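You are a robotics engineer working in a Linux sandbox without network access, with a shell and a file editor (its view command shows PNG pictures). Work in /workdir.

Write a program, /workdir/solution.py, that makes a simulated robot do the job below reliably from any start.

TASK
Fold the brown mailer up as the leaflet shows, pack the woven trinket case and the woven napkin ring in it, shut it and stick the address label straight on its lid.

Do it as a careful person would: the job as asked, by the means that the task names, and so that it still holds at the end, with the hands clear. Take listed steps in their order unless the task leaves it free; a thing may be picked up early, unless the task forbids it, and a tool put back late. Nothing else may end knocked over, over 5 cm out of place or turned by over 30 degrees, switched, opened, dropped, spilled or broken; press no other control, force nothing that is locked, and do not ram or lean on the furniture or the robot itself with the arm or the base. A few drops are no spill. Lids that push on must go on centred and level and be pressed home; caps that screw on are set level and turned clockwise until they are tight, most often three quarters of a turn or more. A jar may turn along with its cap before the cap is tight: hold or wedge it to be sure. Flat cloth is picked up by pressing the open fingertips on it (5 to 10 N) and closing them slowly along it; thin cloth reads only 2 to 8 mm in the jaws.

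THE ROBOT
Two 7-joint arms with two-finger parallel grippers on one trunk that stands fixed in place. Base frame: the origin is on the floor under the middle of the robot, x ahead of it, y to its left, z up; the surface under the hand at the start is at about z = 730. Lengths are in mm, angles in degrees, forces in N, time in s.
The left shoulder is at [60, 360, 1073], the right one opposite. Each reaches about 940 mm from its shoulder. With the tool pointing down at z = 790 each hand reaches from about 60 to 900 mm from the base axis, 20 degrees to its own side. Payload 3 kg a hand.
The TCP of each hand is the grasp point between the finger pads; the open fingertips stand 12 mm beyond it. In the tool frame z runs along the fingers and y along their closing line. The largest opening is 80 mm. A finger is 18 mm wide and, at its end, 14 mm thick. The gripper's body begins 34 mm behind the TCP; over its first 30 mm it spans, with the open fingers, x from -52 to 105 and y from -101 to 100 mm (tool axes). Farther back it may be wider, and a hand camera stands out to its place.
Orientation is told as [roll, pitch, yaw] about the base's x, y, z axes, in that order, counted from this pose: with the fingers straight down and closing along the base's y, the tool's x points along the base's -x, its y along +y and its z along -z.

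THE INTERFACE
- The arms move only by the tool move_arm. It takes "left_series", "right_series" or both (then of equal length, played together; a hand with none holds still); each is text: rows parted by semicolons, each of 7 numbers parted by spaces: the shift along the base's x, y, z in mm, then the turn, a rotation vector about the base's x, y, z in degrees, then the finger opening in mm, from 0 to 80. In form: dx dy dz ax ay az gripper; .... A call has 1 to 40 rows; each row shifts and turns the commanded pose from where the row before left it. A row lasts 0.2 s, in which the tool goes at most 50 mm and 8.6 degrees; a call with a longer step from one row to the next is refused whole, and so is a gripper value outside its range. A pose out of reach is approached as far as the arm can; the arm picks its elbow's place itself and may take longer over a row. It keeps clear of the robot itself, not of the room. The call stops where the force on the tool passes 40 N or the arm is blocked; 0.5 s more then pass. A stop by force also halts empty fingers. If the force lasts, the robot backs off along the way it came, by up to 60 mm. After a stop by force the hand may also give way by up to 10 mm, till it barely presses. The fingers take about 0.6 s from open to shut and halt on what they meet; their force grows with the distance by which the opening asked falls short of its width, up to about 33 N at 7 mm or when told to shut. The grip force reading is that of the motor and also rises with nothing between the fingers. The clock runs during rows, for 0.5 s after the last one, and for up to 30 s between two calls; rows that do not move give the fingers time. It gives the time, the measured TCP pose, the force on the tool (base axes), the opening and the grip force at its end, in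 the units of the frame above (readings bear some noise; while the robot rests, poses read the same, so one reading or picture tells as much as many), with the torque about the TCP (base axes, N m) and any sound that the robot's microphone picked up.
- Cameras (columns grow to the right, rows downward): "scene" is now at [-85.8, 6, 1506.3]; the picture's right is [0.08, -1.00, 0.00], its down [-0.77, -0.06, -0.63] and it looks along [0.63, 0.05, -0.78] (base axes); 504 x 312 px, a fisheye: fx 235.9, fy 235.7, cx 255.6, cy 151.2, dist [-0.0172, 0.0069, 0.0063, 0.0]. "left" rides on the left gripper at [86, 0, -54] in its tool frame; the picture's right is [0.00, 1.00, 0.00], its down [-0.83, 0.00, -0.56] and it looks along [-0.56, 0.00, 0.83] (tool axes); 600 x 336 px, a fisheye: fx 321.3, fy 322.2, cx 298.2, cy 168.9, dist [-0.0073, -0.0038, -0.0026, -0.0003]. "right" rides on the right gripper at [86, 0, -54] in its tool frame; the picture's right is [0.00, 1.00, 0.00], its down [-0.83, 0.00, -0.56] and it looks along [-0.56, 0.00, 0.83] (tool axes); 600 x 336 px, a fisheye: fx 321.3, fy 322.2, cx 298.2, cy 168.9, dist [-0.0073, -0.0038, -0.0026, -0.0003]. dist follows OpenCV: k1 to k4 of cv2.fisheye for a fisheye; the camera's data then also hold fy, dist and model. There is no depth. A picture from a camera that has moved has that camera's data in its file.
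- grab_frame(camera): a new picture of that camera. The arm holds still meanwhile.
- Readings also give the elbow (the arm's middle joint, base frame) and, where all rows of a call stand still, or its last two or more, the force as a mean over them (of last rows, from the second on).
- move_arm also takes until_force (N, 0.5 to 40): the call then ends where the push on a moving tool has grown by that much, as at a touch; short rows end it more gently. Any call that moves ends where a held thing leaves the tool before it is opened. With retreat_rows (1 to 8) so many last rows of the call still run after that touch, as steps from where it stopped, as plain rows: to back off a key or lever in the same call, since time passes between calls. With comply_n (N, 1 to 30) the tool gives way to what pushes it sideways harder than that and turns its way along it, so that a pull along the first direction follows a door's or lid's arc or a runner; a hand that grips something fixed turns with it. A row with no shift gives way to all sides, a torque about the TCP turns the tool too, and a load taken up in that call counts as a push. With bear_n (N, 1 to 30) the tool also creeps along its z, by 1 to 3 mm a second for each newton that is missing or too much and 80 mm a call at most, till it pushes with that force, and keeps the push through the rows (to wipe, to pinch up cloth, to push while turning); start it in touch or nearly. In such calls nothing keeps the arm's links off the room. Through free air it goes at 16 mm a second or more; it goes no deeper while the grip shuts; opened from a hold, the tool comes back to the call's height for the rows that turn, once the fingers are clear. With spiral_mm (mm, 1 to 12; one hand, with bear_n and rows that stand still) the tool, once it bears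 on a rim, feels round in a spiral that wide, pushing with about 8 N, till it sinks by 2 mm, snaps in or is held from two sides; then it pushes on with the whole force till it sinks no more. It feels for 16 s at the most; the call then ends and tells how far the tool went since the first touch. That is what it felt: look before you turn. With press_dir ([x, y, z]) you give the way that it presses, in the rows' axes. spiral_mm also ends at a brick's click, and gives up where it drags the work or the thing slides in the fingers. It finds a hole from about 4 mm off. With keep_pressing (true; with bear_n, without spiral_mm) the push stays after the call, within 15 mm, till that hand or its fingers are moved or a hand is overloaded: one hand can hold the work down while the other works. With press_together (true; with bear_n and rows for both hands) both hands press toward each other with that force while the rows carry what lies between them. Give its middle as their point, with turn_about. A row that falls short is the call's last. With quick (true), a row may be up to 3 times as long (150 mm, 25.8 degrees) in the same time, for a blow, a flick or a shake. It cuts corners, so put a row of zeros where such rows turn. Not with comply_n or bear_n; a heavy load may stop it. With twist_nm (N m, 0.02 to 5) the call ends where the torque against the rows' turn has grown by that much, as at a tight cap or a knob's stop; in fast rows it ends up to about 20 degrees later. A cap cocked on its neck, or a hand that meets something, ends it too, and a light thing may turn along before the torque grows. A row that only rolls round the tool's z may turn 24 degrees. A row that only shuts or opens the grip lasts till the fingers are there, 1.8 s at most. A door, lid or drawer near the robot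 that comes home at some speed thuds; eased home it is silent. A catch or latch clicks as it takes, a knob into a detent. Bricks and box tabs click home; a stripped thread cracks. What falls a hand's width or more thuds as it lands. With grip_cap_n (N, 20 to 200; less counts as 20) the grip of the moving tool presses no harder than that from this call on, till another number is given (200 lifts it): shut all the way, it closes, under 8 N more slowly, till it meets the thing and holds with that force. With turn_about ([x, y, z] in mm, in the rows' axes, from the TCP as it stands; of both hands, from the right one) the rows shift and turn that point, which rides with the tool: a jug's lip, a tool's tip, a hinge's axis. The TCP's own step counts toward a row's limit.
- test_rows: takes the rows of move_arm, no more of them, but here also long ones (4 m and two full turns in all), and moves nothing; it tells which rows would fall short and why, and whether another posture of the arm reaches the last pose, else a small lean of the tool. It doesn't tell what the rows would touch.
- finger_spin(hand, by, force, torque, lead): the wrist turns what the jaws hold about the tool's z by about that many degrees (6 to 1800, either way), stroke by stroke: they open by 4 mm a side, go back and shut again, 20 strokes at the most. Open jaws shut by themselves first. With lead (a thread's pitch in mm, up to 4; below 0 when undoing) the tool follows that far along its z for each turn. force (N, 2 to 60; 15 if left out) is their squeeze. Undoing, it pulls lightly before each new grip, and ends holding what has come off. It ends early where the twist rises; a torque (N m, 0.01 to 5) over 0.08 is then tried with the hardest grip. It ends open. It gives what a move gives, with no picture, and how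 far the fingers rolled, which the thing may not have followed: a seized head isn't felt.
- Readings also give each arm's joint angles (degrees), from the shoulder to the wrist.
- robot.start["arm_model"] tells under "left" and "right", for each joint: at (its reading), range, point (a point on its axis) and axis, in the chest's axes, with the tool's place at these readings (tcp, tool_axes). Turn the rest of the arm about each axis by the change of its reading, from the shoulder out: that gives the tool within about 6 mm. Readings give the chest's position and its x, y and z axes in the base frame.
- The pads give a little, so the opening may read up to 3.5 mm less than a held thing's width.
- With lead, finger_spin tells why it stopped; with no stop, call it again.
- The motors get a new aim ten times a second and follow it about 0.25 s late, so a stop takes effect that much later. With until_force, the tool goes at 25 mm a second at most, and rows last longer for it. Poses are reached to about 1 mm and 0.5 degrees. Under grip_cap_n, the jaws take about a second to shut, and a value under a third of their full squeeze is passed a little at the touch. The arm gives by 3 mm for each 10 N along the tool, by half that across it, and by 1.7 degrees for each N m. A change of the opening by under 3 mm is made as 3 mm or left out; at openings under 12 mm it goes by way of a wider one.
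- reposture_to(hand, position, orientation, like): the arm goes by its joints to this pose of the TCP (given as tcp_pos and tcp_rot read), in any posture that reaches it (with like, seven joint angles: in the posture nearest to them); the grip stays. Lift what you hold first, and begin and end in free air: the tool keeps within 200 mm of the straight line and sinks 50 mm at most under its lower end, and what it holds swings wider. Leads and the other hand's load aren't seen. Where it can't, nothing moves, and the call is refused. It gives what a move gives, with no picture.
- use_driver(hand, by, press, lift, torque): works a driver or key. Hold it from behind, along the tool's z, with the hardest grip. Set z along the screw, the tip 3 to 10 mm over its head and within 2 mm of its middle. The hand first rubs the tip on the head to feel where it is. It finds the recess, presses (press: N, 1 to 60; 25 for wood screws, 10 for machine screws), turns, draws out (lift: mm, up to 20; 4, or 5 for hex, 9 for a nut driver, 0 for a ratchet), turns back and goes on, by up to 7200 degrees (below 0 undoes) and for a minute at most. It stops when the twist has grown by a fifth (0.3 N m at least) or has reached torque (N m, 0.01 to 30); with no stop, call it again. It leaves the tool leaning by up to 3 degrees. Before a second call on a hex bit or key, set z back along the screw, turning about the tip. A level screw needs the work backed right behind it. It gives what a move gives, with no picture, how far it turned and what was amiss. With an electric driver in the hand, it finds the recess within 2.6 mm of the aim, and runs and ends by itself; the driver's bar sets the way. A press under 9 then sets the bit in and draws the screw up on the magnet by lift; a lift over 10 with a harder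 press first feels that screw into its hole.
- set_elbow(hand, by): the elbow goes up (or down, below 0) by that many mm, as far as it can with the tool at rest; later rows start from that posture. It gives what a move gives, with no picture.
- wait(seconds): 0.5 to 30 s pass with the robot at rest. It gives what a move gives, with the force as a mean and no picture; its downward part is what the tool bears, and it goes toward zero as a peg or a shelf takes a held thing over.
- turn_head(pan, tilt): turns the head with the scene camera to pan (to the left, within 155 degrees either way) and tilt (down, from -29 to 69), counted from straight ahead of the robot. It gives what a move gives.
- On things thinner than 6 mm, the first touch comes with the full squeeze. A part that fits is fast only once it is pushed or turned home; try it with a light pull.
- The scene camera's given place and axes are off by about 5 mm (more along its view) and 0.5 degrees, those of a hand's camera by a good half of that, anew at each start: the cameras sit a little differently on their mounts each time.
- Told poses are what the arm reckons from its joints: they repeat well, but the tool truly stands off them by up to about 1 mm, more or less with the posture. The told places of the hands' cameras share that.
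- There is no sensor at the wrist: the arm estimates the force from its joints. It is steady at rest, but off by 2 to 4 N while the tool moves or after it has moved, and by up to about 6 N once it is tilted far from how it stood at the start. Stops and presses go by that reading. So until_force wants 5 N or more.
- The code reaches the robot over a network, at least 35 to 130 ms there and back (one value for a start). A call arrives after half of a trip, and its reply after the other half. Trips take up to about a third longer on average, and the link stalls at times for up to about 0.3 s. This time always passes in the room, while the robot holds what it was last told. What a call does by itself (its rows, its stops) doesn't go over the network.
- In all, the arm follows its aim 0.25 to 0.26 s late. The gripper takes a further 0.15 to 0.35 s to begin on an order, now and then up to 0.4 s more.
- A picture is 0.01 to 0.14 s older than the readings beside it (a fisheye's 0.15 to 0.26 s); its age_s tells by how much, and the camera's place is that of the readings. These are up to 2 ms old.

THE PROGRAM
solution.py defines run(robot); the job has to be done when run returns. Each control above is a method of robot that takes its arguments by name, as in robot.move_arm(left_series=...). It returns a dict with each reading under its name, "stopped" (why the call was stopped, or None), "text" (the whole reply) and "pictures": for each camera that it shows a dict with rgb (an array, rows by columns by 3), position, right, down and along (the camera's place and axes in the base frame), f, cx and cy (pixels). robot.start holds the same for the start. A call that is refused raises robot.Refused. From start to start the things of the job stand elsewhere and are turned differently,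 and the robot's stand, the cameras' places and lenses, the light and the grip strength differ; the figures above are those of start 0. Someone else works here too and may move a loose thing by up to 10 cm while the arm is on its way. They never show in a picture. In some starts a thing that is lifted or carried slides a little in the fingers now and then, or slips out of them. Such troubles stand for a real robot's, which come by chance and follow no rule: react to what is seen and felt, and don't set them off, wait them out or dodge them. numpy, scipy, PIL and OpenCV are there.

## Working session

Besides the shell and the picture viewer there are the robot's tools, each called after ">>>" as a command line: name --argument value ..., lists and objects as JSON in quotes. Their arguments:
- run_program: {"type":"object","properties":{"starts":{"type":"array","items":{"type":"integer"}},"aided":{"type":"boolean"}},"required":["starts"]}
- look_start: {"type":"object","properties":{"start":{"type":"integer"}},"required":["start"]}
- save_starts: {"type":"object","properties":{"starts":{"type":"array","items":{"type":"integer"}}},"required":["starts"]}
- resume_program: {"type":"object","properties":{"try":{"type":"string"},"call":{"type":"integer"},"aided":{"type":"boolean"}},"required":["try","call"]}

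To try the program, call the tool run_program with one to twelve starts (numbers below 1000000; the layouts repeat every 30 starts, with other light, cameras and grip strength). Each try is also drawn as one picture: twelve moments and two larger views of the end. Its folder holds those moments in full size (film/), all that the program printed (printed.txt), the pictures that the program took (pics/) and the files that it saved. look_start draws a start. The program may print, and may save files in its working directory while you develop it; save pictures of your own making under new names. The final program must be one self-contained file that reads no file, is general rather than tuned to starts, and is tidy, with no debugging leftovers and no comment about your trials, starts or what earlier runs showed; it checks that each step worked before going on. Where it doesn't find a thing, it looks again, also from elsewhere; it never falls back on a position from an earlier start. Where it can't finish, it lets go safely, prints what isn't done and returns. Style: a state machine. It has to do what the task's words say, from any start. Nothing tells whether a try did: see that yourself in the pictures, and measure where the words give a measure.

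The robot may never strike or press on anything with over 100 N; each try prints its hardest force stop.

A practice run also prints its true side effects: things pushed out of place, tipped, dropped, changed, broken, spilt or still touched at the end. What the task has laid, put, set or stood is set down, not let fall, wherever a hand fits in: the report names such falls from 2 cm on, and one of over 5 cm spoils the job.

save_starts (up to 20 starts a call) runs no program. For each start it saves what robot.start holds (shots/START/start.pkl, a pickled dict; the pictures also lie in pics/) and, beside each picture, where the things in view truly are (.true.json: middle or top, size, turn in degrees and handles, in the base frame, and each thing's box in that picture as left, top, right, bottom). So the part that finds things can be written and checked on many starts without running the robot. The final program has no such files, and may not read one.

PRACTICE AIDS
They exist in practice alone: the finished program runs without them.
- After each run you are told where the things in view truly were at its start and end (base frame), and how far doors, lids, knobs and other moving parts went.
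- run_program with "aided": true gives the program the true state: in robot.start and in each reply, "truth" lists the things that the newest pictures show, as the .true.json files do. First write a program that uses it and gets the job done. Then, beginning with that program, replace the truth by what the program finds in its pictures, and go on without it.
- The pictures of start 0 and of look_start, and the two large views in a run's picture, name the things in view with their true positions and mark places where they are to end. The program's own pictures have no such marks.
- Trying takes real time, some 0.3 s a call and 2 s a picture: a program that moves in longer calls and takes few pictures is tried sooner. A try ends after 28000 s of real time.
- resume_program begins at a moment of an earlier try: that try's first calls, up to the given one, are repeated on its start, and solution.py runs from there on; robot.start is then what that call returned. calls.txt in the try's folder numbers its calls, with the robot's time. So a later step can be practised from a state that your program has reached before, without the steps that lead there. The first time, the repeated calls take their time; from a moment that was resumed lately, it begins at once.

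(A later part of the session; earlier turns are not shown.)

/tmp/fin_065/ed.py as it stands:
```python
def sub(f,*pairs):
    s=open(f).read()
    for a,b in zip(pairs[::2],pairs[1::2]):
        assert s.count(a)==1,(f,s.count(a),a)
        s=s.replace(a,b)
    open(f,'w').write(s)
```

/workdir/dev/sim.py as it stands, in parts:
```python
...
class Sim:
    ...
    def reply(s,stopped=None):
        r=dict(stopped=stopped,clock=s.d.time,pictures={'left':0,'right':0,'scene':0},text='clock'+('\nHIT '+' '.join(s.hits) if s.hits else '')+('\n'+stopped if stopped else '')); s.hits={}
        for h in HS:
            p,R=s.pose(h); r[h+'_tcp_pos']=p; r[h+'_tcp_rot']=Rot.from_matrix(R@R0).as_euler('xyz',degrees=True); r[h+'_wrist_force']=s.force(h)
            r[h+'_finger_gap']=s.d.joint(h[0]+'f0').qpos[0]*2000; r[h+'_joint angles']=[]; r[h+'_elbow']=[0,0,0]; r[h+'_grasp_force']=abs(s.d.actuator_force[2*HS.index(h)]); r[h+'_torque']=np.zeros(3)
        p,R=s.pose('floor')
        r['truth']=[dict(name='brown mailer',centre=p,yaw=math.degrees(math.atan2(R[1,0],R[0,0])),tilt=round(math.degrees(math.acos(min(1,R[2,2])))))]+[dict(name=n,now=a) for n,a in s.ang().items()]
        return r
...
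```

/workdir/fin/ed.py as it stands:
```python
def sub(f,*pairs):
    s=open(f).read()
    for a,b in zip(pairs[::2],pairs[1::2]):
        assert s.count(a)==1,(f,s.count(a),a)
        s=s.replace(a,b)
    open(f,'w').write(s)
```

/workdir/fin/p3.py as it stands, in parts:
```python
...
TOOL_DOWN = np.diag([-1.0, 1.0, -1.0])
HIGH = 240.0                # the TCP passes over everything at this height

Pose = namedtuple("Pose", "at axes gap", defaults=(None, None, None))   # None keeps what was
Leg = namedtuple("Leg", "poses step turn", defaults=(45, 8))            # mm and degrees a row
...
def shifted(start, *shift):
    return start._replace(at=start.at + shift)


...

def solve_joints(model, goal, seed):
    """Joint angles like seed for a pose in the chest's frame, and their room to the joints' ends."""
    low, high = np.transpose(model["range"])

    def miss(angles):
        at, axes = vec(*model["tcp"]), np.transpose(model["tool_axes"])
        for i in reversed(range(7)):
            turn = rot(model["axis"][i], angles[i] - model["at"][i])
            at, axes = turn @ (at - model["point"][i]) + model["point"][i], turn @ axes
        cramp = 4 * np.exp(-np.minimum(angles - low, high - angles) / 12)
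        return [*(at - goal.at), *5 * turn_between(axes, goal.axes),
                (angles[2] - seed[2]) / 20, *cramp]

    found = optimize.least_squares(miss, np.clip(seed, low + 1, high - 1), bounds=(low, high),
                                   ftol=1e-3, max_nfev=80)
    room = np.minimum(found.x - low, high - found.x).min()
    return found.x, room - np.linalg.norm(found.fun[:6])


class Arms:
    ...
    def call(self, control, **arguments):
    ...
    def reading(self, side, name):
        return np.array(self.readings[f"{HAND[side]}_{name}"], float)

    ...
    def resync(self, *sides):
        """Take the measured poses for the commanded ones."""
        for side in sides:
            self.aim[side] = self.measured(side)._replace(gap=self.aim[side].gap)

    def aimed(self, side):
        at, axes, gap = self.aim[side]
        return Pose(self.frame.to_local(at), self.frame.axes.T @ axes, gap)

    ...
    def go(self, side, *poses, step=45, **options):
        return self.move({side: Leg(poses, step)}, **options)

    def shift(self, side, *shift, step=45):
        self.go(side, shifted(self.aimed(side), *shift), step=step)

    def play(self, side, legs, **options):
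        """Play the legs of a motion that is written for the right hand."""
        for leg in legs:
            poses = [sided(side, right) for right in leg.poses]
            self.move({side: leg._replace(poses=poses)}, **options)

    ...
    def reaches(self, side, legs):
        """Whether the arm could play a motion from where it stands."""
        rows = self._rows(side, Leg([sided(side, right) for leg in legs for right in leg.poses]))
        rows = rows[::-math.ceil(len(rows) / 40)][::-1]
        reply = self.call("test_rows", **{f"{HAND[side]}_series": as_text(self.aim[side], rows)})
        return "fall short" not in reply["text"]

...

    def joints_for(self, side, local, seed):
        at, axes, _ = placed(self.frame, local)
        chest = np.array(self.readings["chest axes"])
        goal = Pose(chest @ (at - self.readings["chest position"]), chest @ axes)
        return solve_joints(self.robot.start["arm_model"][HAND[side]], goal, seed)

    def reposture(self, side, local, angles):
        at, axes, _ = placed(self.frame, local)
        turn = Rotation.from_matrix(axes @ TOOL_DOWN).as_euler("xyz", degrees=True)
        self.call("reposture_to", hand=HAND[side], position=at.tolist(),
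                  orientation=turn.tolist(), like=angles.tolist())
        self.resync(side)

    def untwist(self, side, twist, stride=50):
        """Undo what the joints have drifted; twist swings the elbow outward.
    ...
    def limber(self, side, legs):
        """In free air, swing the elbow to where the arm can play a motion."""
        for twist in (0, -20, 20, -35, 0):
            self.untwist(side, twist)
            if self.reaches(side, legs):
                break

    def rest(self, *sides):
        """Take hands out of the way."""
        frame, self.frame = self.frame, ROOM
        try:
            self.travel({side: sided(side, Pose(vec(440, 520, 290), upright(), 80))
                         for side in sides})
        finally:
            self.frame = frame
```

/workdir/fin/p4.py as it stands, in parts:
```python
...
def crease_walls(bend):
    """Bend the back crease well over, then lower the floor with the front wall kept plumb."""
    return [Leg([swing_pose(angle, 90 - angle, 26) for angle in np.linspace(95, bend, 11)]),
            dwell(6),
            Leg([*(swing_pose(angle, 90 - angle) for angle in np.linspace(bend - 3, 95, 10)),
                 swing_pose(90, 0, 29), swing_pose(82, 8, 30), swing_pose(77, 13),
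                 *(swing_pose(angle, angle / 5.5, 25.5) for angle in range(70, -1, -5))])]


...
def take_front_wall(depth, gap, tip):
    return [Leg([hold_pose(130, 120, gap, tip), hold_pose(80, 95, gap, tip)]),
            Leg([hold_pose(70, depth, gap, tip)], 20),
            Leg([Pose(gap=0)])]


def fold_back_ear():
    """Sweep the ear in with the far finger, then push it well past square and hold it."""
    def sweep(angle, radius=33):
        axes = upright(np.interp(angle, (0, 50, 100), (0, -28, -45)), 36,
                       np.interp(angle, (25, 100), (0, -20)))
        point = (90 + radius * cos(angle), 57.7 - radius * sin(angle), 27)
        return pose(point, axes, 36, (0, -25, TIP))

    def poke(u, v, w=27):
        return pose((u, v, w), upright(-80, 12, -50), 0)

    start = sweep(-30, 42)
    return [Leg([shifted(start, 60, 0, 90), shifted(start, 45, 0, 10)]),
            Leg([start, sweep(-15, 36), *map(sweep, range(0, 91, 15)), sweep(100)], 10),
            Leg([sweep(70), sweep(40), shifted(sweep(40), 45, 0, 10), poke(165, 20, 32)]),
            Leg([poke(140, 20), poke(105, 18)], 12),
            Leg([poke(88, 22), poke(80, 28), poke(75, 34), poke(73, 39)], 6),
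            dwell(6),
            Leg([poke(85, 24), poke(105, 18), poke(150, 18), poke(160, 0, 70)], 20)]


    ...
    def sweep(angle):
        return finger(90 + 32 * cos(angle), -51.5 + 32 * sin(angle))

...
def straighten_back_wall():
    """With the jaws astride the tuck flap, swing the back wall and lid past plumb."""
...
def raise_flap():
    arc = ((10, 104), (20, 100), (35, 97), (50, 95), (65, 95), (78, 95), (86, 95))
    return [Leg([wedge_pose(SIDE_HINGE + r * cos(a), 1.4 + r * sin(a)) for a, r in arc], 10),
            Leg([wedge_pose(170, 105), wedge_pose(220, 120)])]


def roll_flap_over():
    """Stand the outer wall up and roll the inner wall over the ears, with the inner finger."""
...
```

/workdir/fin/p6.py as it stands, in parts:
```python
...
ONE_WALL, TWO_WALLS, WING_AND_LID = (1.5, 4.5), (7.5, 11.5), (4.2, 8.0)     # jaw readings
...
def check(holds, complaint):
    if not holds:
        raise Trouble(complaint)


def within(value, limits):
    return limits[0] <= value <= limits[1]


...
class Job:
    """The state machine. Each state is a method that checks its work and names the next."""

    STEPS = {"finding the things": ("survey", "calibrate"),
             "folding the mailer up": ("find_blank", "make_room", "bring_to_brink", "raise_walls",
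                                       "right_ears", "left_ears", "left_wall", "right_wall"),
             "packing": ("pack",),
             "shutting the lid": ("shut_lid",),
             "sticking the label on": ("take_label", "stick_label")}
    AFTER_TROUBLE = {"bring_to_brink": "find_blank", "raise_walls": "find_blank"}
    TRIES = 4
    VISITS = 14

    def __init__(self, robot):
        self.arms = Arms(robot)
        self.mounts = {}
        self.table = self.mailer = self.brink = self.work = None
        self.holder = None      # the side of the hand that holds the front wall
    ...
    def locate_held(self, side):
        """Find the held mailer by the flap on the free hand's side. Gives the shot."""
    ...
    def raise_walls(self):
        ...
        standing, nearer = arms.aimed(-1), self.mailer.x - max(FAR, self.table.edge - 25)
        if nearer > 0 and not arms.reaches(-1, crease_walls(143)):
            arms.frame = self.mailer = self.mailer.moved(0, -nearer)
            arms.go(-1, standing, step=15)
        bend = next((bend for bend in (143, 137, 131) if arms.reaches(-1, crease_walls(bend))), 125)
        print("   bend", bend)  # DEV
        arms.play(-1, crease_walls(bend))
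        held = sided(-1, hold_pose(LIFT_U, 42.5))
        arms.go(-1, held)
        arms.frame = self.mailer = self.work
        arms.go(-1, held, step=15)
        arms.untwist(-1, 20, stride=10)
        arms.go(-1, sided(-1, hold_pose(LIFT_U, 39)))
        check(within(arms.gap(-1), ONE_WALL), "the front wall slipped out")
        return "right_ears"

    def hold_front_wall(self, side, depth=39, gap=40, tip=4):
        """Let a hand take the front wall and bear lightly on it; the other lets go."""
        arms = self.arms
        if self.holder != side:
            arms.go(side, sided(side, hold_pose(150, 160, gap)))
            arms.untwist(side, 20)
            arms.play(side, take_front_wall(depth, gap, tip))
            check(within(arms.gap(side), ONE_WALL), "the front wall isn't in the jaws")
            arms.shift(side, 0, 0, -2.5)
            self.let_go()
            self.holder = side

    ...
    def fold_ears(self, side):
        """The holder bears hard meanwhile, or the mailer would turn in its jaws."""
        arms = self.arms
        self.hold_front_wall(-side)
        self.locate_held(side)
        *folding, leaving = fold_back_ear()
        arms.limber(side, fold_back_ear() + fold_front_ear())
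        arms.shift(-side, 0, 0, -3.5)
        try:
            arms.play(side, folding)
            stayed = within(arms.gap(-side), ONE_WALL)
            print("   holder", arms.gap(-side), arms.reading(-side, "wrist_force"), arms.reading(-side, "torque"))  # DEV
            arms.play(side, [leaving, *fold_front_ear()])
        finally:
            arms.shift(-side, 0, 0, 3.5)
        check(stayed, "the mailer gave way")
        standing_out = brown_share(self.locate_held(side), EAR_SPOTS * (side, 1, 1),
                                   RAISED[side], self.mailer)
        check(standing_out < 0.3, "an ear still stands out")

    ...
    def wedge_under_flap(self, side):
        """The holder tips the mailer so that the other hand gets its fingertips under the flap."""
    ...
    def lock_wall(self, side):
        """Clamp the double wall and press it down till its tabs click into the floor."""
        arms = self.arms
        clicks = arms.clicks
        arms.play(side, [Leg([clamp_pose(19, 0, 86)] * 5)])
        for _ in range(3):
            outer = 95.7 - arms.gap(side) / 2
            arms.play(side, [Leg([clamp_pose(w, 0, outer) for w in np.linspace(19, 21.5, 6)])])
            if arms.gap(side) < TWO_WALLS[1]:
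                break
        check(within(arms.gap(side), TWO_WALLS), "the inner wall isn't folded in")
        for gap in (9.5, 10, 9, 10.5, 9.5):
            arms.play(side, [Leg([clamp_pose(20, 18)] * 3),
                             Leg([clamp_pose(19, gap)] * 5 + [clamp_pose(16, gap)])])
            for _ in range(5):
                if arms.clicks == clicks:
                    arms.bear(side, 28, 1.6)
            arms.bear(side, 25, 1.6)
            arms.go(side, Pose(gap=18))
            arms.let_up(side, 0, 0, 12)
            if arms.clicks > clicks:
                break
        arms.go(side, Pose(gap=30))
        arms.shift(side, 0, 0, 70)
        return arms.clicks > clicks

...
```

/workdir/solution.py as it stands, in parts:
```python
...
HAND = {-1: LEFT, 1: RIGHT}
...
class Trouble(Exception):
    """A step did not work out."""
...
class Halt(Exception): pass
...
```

```bash
cd /workdir/fin && cat > /tmp/e1.py <<'E'
from ed import sub
sub('p4.py',
'''    start = sweep(-30, 42)
    return [Leg([shifted(start, 60, 0, 90), shifted(start, 45, 0, 10)]),
            Leg([start, sweep(-15, 36),''','''    start = shifted(sweep(-30, 42), 0, 12, 0)
    return [Leg([shifted(start, 60, 0, 90), shifted(start, 45, 0, 10)]),
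            Leg([start, sweep(-15, 36),''',
'for angle in range(70, -1, -5))])]','for angle in range(70, 4, -5))])]')
sub('p3.py',
'''def solve_joints(model, goal, seed):
    """Joint angles like seed for a pose in the chest's frame, and their room to the joints' ends."""''',
'''def solve_joints(model, goal, seed, kept):
    """Joint angles for a pose in the chest's frame, and their room to the joints' ends.

    They are sought from seed on; the joint with the index kept stays near its angle there.
    """''',
'(angles[2] - seed[2]) / 20','(angles[kept] - seed[kept]) / 20',
'def joints_for(self, side, local, seed):','def joints_for(self, side, local, seed, kept=UPPER_ARM):',
'[HAND[side]], goal, seed)','[HAND[side]], goal, seed, kept)',
'''HIGH = 240.0                # the TCP passes over everything at this height
''','''HIGH = 240.0                # the TCP passes over everything at this height
UPPER_ARM, FOREARM = 2, 4   # the joints that roll them
''',
'''        self.call("reposture_to", hand=HAND[side], position=at.tolist(),
                  orientation=turn.tolist(), like=angles.tolist())
        self.resync(side)
''','''        reply = self.call("reposture_to", hand=HAND[side], position=at.tolist(),
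                          orientation=turn.tolist(), like=angles.tolist())
        self.aim[side] = Pose(at, axes, self.aim[side].gap)
        if reply["stopped"]:
            self.resync(side)
''',
'''    def rest(self, *sides):''','''    def make_way(self, side, legs):
        """Roll the wrist that bulges more toward the other outward, till a motion fits in."""
        for _ in range(10):
            if self.reaches(side, legs):
                break
            arm = max(HAND, key=lambda each: self.reading(each, "joint angles")[FOREARM])
            seed, here = self.reading(arm, "joint angles") + (0, 0, 0, 0, -10, 0, 10), self.aimed(arm)
            self.reposture(arm, here, self.joints_for(arm, here, seed, FOREARM)[0])

    def rest(self, *sides):''')
sub('p6.py',
'''AFTER_TROUBLE = {"bring_to_brink": "find_blank", "raise_walls": "find_blank"}''',
'''AFTER_TROUBLE = dict.fromkeys(("make_room", "bring_to_brink", "raise_walls"), "find_blank")''',
'''        arms.go(-1, held)
        arms.frame = self.mailer = self.work''','''        arms.go(-1, held, step=3)
        arms.frame = self.mailer = self.work''',
'''            arms.untwist(side, 20)
            arms.play(side, take_front_wall''','''            arms.untwist(side, 20)
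            arms.make_way(side, take_front_wall(depth, gap, tip))
            arms.play(side, take_front_wall''',
'''        check(within(arms.gap(side), TWO_WALLS), "the inner wall isn't folded in")
        for gap in (9.5, 10, 9, 10.5, 9.5):
''','''        for gap in (9.5, 10, 9, 10.5, 9.5) if within(arms.gap(side), TWO_WALLS) else ():
''',
'''        self.hold_front_wall(-side)
        self.locate_held(side)
        self.arms.limber(side, raise_flap() + roll_flap_over())
        self.wedge_under_flap(side)
        self.arms.play(side, raise_flap() + roll_flap_over())
        check(self.lock_wall(side), "the side wall's tabs didn't click")
''','''        """The wall can't go home while the back wall leans, for that lifts its ear."""
        arms = self.arms
        self.hold_front_wall(-side)
        self.locate_held(side)
        arms.limber(side, raise_flap() + roll_flap_over())
        self.wedge_under_flap(side)
        arms.play(side, raise_flap())
        for _ in range(3):
            arms.play(side, roll_flap_over())
            if self.lock_wall(side):
                return
            arms.shift(side, 80 * side, 0, 100)
            arms.play(side, straighten_back_wall())
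        raise Trouble("the side wall's tabs didn't click")
''')
E
python3 /tmp/e1.py && ./mk "" 1 072_start0/state_154.pkl && cat >> ../solution.py <<'E'

def probe(self):
    arms=self.arms; side=-1
    arms.resync(side); arms.aim[side]=arms.aim[side]._replace(gap=0)
    arms.go(side, Pose(gap=30)); arms.shift(side,0,0,70)
    arms.call('grab_frame',camera='left')
    for _ in range(2):
        arms.shift(side, 80 * side, 0, 100)
        arms.play(side, straighten_back_wall())
        arms.call('grab_frame',camera='left')
        arms.play(side, roll_flap_over())
        if self.lock_wall(side): break
    raise Halt()
Job.left_wall=probe
E
cat ../runs/072_start0/calls.txt | sed -n '172,178p' | cut -c1-120
```

```text
172 283.4 s move_arm
173 285.1 s move_arm
174 286.9 s move_arm
175 288.7 s move_arm
176 288.7 s grab_frame
177 288.8 s grab_frame
178 288.8 s grab_frameTraceback (most recent call last):
  File "/tmp/e1.py", line 1, in <module>
    from ed import sub
ModuleNotFoundError: No module named 'ed'
```

```bash
cd /workdir/fin && grep -c make_way p3.py; PYTHONPATH=. python3 /tmp/e1.py && ./mk "" 1 072_start0/state_154.pkl && cat >> ../solution.py <<'E'

def probe(self):
    arms=self.arms; side=-1
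    arms.resync(side); arms.aim[side]=arms.aim[side]._replace(gap=0)
    arms.go(side, Pose(gap=30)); arms.shift(side,0,0,70)
    arms.call('grab_frame',camera='left')
    for _ in range(2):
        arms.shift(side, 80 * side, 0, 100)
        arms.play(side, straighten_back_wall())
        arms.call('grab_frame',camera='left')
        arms.play(side, roll_flap_over())
        if self.lock_wall(side): break
    raise Halt()
Job.left_wall=probe
E
grep -c make_way p3.py; tail -3 ../solution.py
```

```text
0
1
        if self.lock_wall(side): break
    raise Halt()
Job.left_wall=probe
```

>>> resume_program --try "072_start0" --call 175 --aided true

```text
start 0: the program ran to its end; ended at 382 s after 57 calls; force stops 1, the hardest at 46 N; side effects: order box front is still touched; picture: runs/074_start0/film.png
truly, at the start (base frame, mm): brown mailer middle [410.0, -30.0, 731.0], turned -84.0 degrees; woven trinket case middle [421.0, 275.0, 741.0], turned -167.0 degrees; brown mailer inside top [414.0, -30.0, 733.0], turned -84.0 degrees; woven napkin ring middle [534.0, 216.0, 740.0], turned 26.0 degrees; address label middle [689.0, -242.0, 805.0], turned -92.0 degrees; label feeder middle [732.0, -243.0, 767.0], turned -92.0 degrees; brown mailer right lid wing middle [578.0, -116.0, 731.0], turned to 0.0 degrees (shut 90.0, open 0.0); brown mailer right back ear middle [499.0, -134.0, 731.0], turned to 0.0 degrees (shut 90.0, open 0.0); brown mailer right inner wall middle [429.0, -214.0, 731.0], turned to -0.0 degrees (shut 90.0, open 0.0); brown mailer right wall top middle [425.0, -183.0, 731.0], turned to -0.0 degrees (shut 90.0, open 0.0); brown mailer right outer wall middle [422.0, -152.0, 731.0], turned to -0.0 degrees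 (shut 90.0, open 0.0); brown mailer lid middle [567.0, -14.0, 731.0], turned to -0.0 degrees (shut 90.0, open 0.0); brown mailer tuck flap middle [642.0, -6.0, 731.0], turned to -0.0 degrees (shut 90.0, open 0.0); brown mailer back wall middle [489.0, -22.0, 731.0], turned to -0.0 degrees (shut 90.0, open 0.0); brown mailer right front ear middle [343.0, -150.0, 731.0], turned to -0.0 degrees (shut 90.0, open 0.0); brown mailer left lid wing middle [557.0, 88.0, 731.0], turned to 0.0 degrees (shut 90.0, open 0.0)
truly, at the end (base frame, mm): brown mailer middle [472.0, -7.0, 732.0], turned -90.0 degrees; woven trinket case middle [389.0, 280.0, 741.0], turned -166.0 degrees; brown mailer inside top [476.0, -7.0, 733.0], turned -90.0 degrees; woven napkin ring middle [609.0, 280.0, 740.0], turned 26.0 degrees; brown mailer right front ear middle [440.0, -97.0, 761.0], turned to 88.9 degrees (shut 90.0, open 0.0); brown mailer left inner wall middle [472.0, 130.0, 781.0], turned to 68.3 degrees (shut 90.0, open 0.0); brown mailer front wall middle [418.0, -7.0, 760.0], turned to 84.7 degrees (shut 90.0, open 0.0); brown mailer left front ear middle [440.0, 84.0, 761.0], turned to 87.6 degrees (shut 90.0, open 0.0); brown mailer right outer wall middle [471.0, -129.0, 732.0], turned to 0.1 degrees (shut 90.0, open 0.0); brown mailer left back ear middle [513.0, 97.0, 762.0], turned to 51.0 degrees (shut 90.0, open 0.0); brown mailer left lid wing middle [551.0, 96.0, 835.0], turned to 0.2 degrees (shut 90.0, open 0.0); brown mailer right back ear middle [508.0, -98.0, 764.0], turned to 87.2 degrees (shut 90.0, open 0.0); brown mailer left wall top middle [472.0, 142.0, 754.0], turned to 32.1 degrees (shut 90.0, open 0.0); brown mailer left outer wall middle [472.0,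 113.0, 742.0], turned to 20.0 degrees (shut 90.0, open 0.0); brown mailer right wall top middle [471.0, -161.0, 732.0], turned to 0.0 degrees (shut 90.0, open 0.0); brown mailer right inner wall middle [471.0, -192.0, 732.0], turned to -0.0 degrees (shut 90.0, open 0.0)
truly, parts that move: brown mailer right lid wing turns from 90 (shut) to 0 (open) degrees: 0 at the start, -0.4 to 0 on the way, -0.3 at the end; brown mailer right back ear turns from 90 (shut) to 0 (open) degrees: 0 at the start, 0 to 87.4 on the way, 87.2 at the end; brown mailer right inner wall turns from 90 (shut) to 0 (open) degrees: -0 at the start, -0 to -0 on the way, -0 at the end; brown mailer right wall top turns from 90 (shut) to 0 (open) degrees: -0 at the start, -0 to -0 on the way, 0 at the end; brown mailer right outer wall turns from 90 (shut) to 0 (open) degrees: -0 at the start, -0 to 8.9 on the way, 0.1 at the end; brown mailer lid turns from 90 (shut) to 0 (open) degrees: -0 at the start, -0 to 5.7 on the way, 1 at the end; brown mailer tuck flap turns from 90 (shut) to 0 (open) degrees: -0 at the start, -0 to 0.9 on the way, 0.8 at the end; brown mailer back wall turns from 90 (shut) to 0 (open) degrees: -0 at the start, -0 to 92.4 on the way, 77 at the end
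```

```bash
cd /workdir/fin && ./L 074 70 200; ls ../runs/074_start0/pics
```

```text
00:56:30
#### 074_start0
155 t290 probe l[-86,-12,22] g30.6 F[4,1,1] | label[689,-242,805,-92,0] mailer[470,-1,732,-89,0] back=62 front=85 LbackEar=89 LfrontEar=90 Linner=110 Louter=89 Ltop=48 RbackEar=87 RfrontEar=89 feeder[
156 t291 probe l[-88,-12,91] g30.2 F[1,2,-2] | LbackEar=64 Linner=68 Louter=48 Ltop=32 
158 t292 probe l[-167,-12,191] g30.2 F[1,-1,0] |  
159 t296 probe l[-51,140,220] g76.3 F[0,1,-1] |  
160 t297 probe l[-50,118,162] g76.3 F[0,1,0] |  
161 t299 probe l[-50,7,170] g76.3 F[-1,0,-2] | back=89 lid=6 
162 t301 probe l[-190,85,234] g76.3 F[0,1,0] | back=78 lid=1 
164 t304 probe l[-231,-10,50] g50.0 F[-2,3,-1] | LbackEar=55 Louter=24 
165 t307 probe l[-141,-9,96] g50.0 F[-1,2,0] |  
166 t309 probe l[-101,-10,93] g50.0 F[-2,3,0] |  
167 t311 probe l[-87,-10,65] g70.2 F[-1,0,1] | Linner=72 
168 t313 probe l[-89,-9,45] g68.4 F[-14,-2,24] | LbackEar=48 Linner=79 Louter=12 Ltop=47 
169 t314 probe l[-96,-6,43] g39.2 F[-5,-1,7] | mailer[472,-9,732,-91,0] LbackEar=53 !! stopped in row 3 (left hand): the force on the tool passed its limit at 46 N (the readings are from after the sto
left_wall: stopped in row 3 (left hand): the force on the tool passed its limit at 46 N (the readings are from after the stop); the commanded pose is now the measured one
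170 t315 withdraw l[-96,-7,42] g54.0 F[-1,2,0] | Linner=83 Ltop=43 
171 t318 withdraw l[-95,-7,226] g53.6 F[0,0,-1] | mailer[472,-6,732,-90,0] back=74 
172 t319 probe l[-95,-7,226] g29.9 F[0,0,-1] |  
173 t320 probe l[-96,-7,295] g29.9 F[1,3,-3] | Louter=24 
175 t321 probe l[-175,-7,395] g29.9 F[0,2,-2] |  
176 t325 probe l[-48,140,218] g76.3 F[-2,2,0] |  
177 t326 probe l[-49,118,162] g76.3 F[1,2,-1] |  
178 t328 probe l[-49,8,168] g76.3 F[0,4,0] | back=91 
179 t330 probe l[-190,85,233] g76.3 F[0,2,-1] | back=77 
181 t333 probe l[-229,-10,49] g50.4 F[-1,2,-1] | LbackEar=49 Linner=67 Louter=19 Ltop=32 
182 t336 probe l[-140,-9,95] g50.4 F[-2,0,-1] |  
183 t338 probe l[-99,-10,91] g50.4 F[-2,-2,0] |  
184 t340 probe l[-86,-9,63] g70.2 F[-2,2,0] | Linner=73 
185 t342 probe l[-88,-8,39] g68.8 F[-14,2,18] | mailer[472,-10,732,-91,0] LbackEar=40 Linner=84 Louter=4 Ltop=42 
186 t343 probe l[-84,-9,22] g38.2 F[-1,1,2] | mailer[472,-7,731,-90,0] LbackEar=87 Linner=110 Louter=11 Ltop=58 
187 t344 probe l[-86,-10,20] g22.3 F[0,2,2] | Linner=113 
188 t346 lock_wall l[-85,-9,19] g2.5 F[-2,3,3] |  
189 t347 lock_wall l[-90,-10,20] g2.9 F[7,1,-2] | mailer[472,-3,732,-90,1] Ltop=54 
190 t350 lock_wall l[-88,-11,20] g29.5 F[-1,1,0] | mailer[471,-7,732,-90,0] LbackEar=83 Louter=3 Ltop=51 
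191 t351 lock_wall l[-94,-10,90] g29.5 F[-1,1,-2] | LbackEar=51 Linner=68 Louter=21 Ltop=32 
192 t352 probe l[-173,-9,190] g29.5 F[0,0,-1] |  
193 t356 probe l[-50,140,218] g76.0 F[-1,1,-2] |  
194 t357 probe l[-50,117,163] g76.0 F[-1,2,0] |  
195 t358 probe l[-49,7,169] g76.0 F[-1,1,0] | back=92 
196 t361 probe l[-190,84,234] g76.0 F[0,1,-2] | back=79 
198 t364 probe l[-230,-10,50] g50.0 F[0,2,2] | LbackEar=48 Louter=17 
199 t367 probe l[-140,-10,95] g50.0 F[0,0,-1] |  
200 t369 probe l[-100,-10,92] g50.0 F[-1,2,0] |  
201 t371 probe l[-87,-10,64] g69.8 F[-1,2,1] | Linner=72 
202 t372 probe l[-89,-9,41] g68.4 F[-16,0,20] | mailer[472,-10,732,-91,0] LbackEar=34 Linner=86 Louter=4 Ltop=38 
203 t374 probe l[-84,-10,22] g37.8 F[-1,1,1] | mailer[472,-7,732,-90,0] LbackEar=86 Linner=113 Louter=10 Ltop=53 
204 t375 probe l[-87,-10,20] g22.0 F[0,1,1] |  
205 t377 lock_wall l[-86,-10,20] g2.9 F[0,0,1] |  
206 t379 lock_wall l[-90,-10,21] g2.9 F[10,1,-2] | mailer[472,-3,732,-90,1] LfrontEar=87 Linner=115 
207 t381 lock_wall l[-88,-11,21] g29.5 F[0,1,0] | mailer[471,-7,732,-90,0] LbackEar=83 Louter=2 Ltop=50 
208 t382 lock_wall l[-94,-10,91] g29.5 F[0,2,-1] | LbackEar=51 Linner=68 Louter=20 Ltop=32 
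END t382 label[689,-242,805,-92,0] mailer[472,-7,732,-90,0] back=77 front=85 LbackEar=51 LfrontEar=88 Linner=68 Louter=20 Ltop=32 RbackEar=87 RfrontEar=89 feeder[732,-243,767,-92,0] ring[609,280,740,2
214_left.json
214_left.png
221_left.json
221_left.png
233_left.json
233_left.png
240_left.json
240_left.png
258_left.json
258_left.png
271_scene.json
271_scene.png
272_left.json
272_left.png
273_right.json
273_right.png
```

```bash
cd /workdir/fin && cat > /tmp/e1.py <<'E'
from ed import sub
sub('p6.py',
'''        for gap in (9.5, 10, 9, 10.5, 9.5) if within(arms.gap(side), TWO_WALLS) else ():
''','''        check(within(arms.gap(side), TWO_WALLS), "the inner wall isn't folded in")
        for gap in (9.5, 10, 9, 10.5, 9.5):
''',
'''        """The wall can't go home while the back wall leans, for that lifts its ear."""
''','',
'''        arms.play(side, raise_flap())
        for _ in range(3):
            arms.play(side, roll_flap_over())
            if self.lock_wall(side):
                return
            arms.shift(side, 80 * side, 0, 100)
            arms.play(side, straighten_back_wall())
        raise Trouble("the side wall's tabs didn't click")
''','''        arms.play(side, raise_flap() + roll_flap_over())
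        check(self.lock_wall(side), "the side wall's tabs didn't click")
''')
E
PYTHONPATH=. python3 /tmp/e1.py && ./mk "" 1
```

```text
(no output)
```

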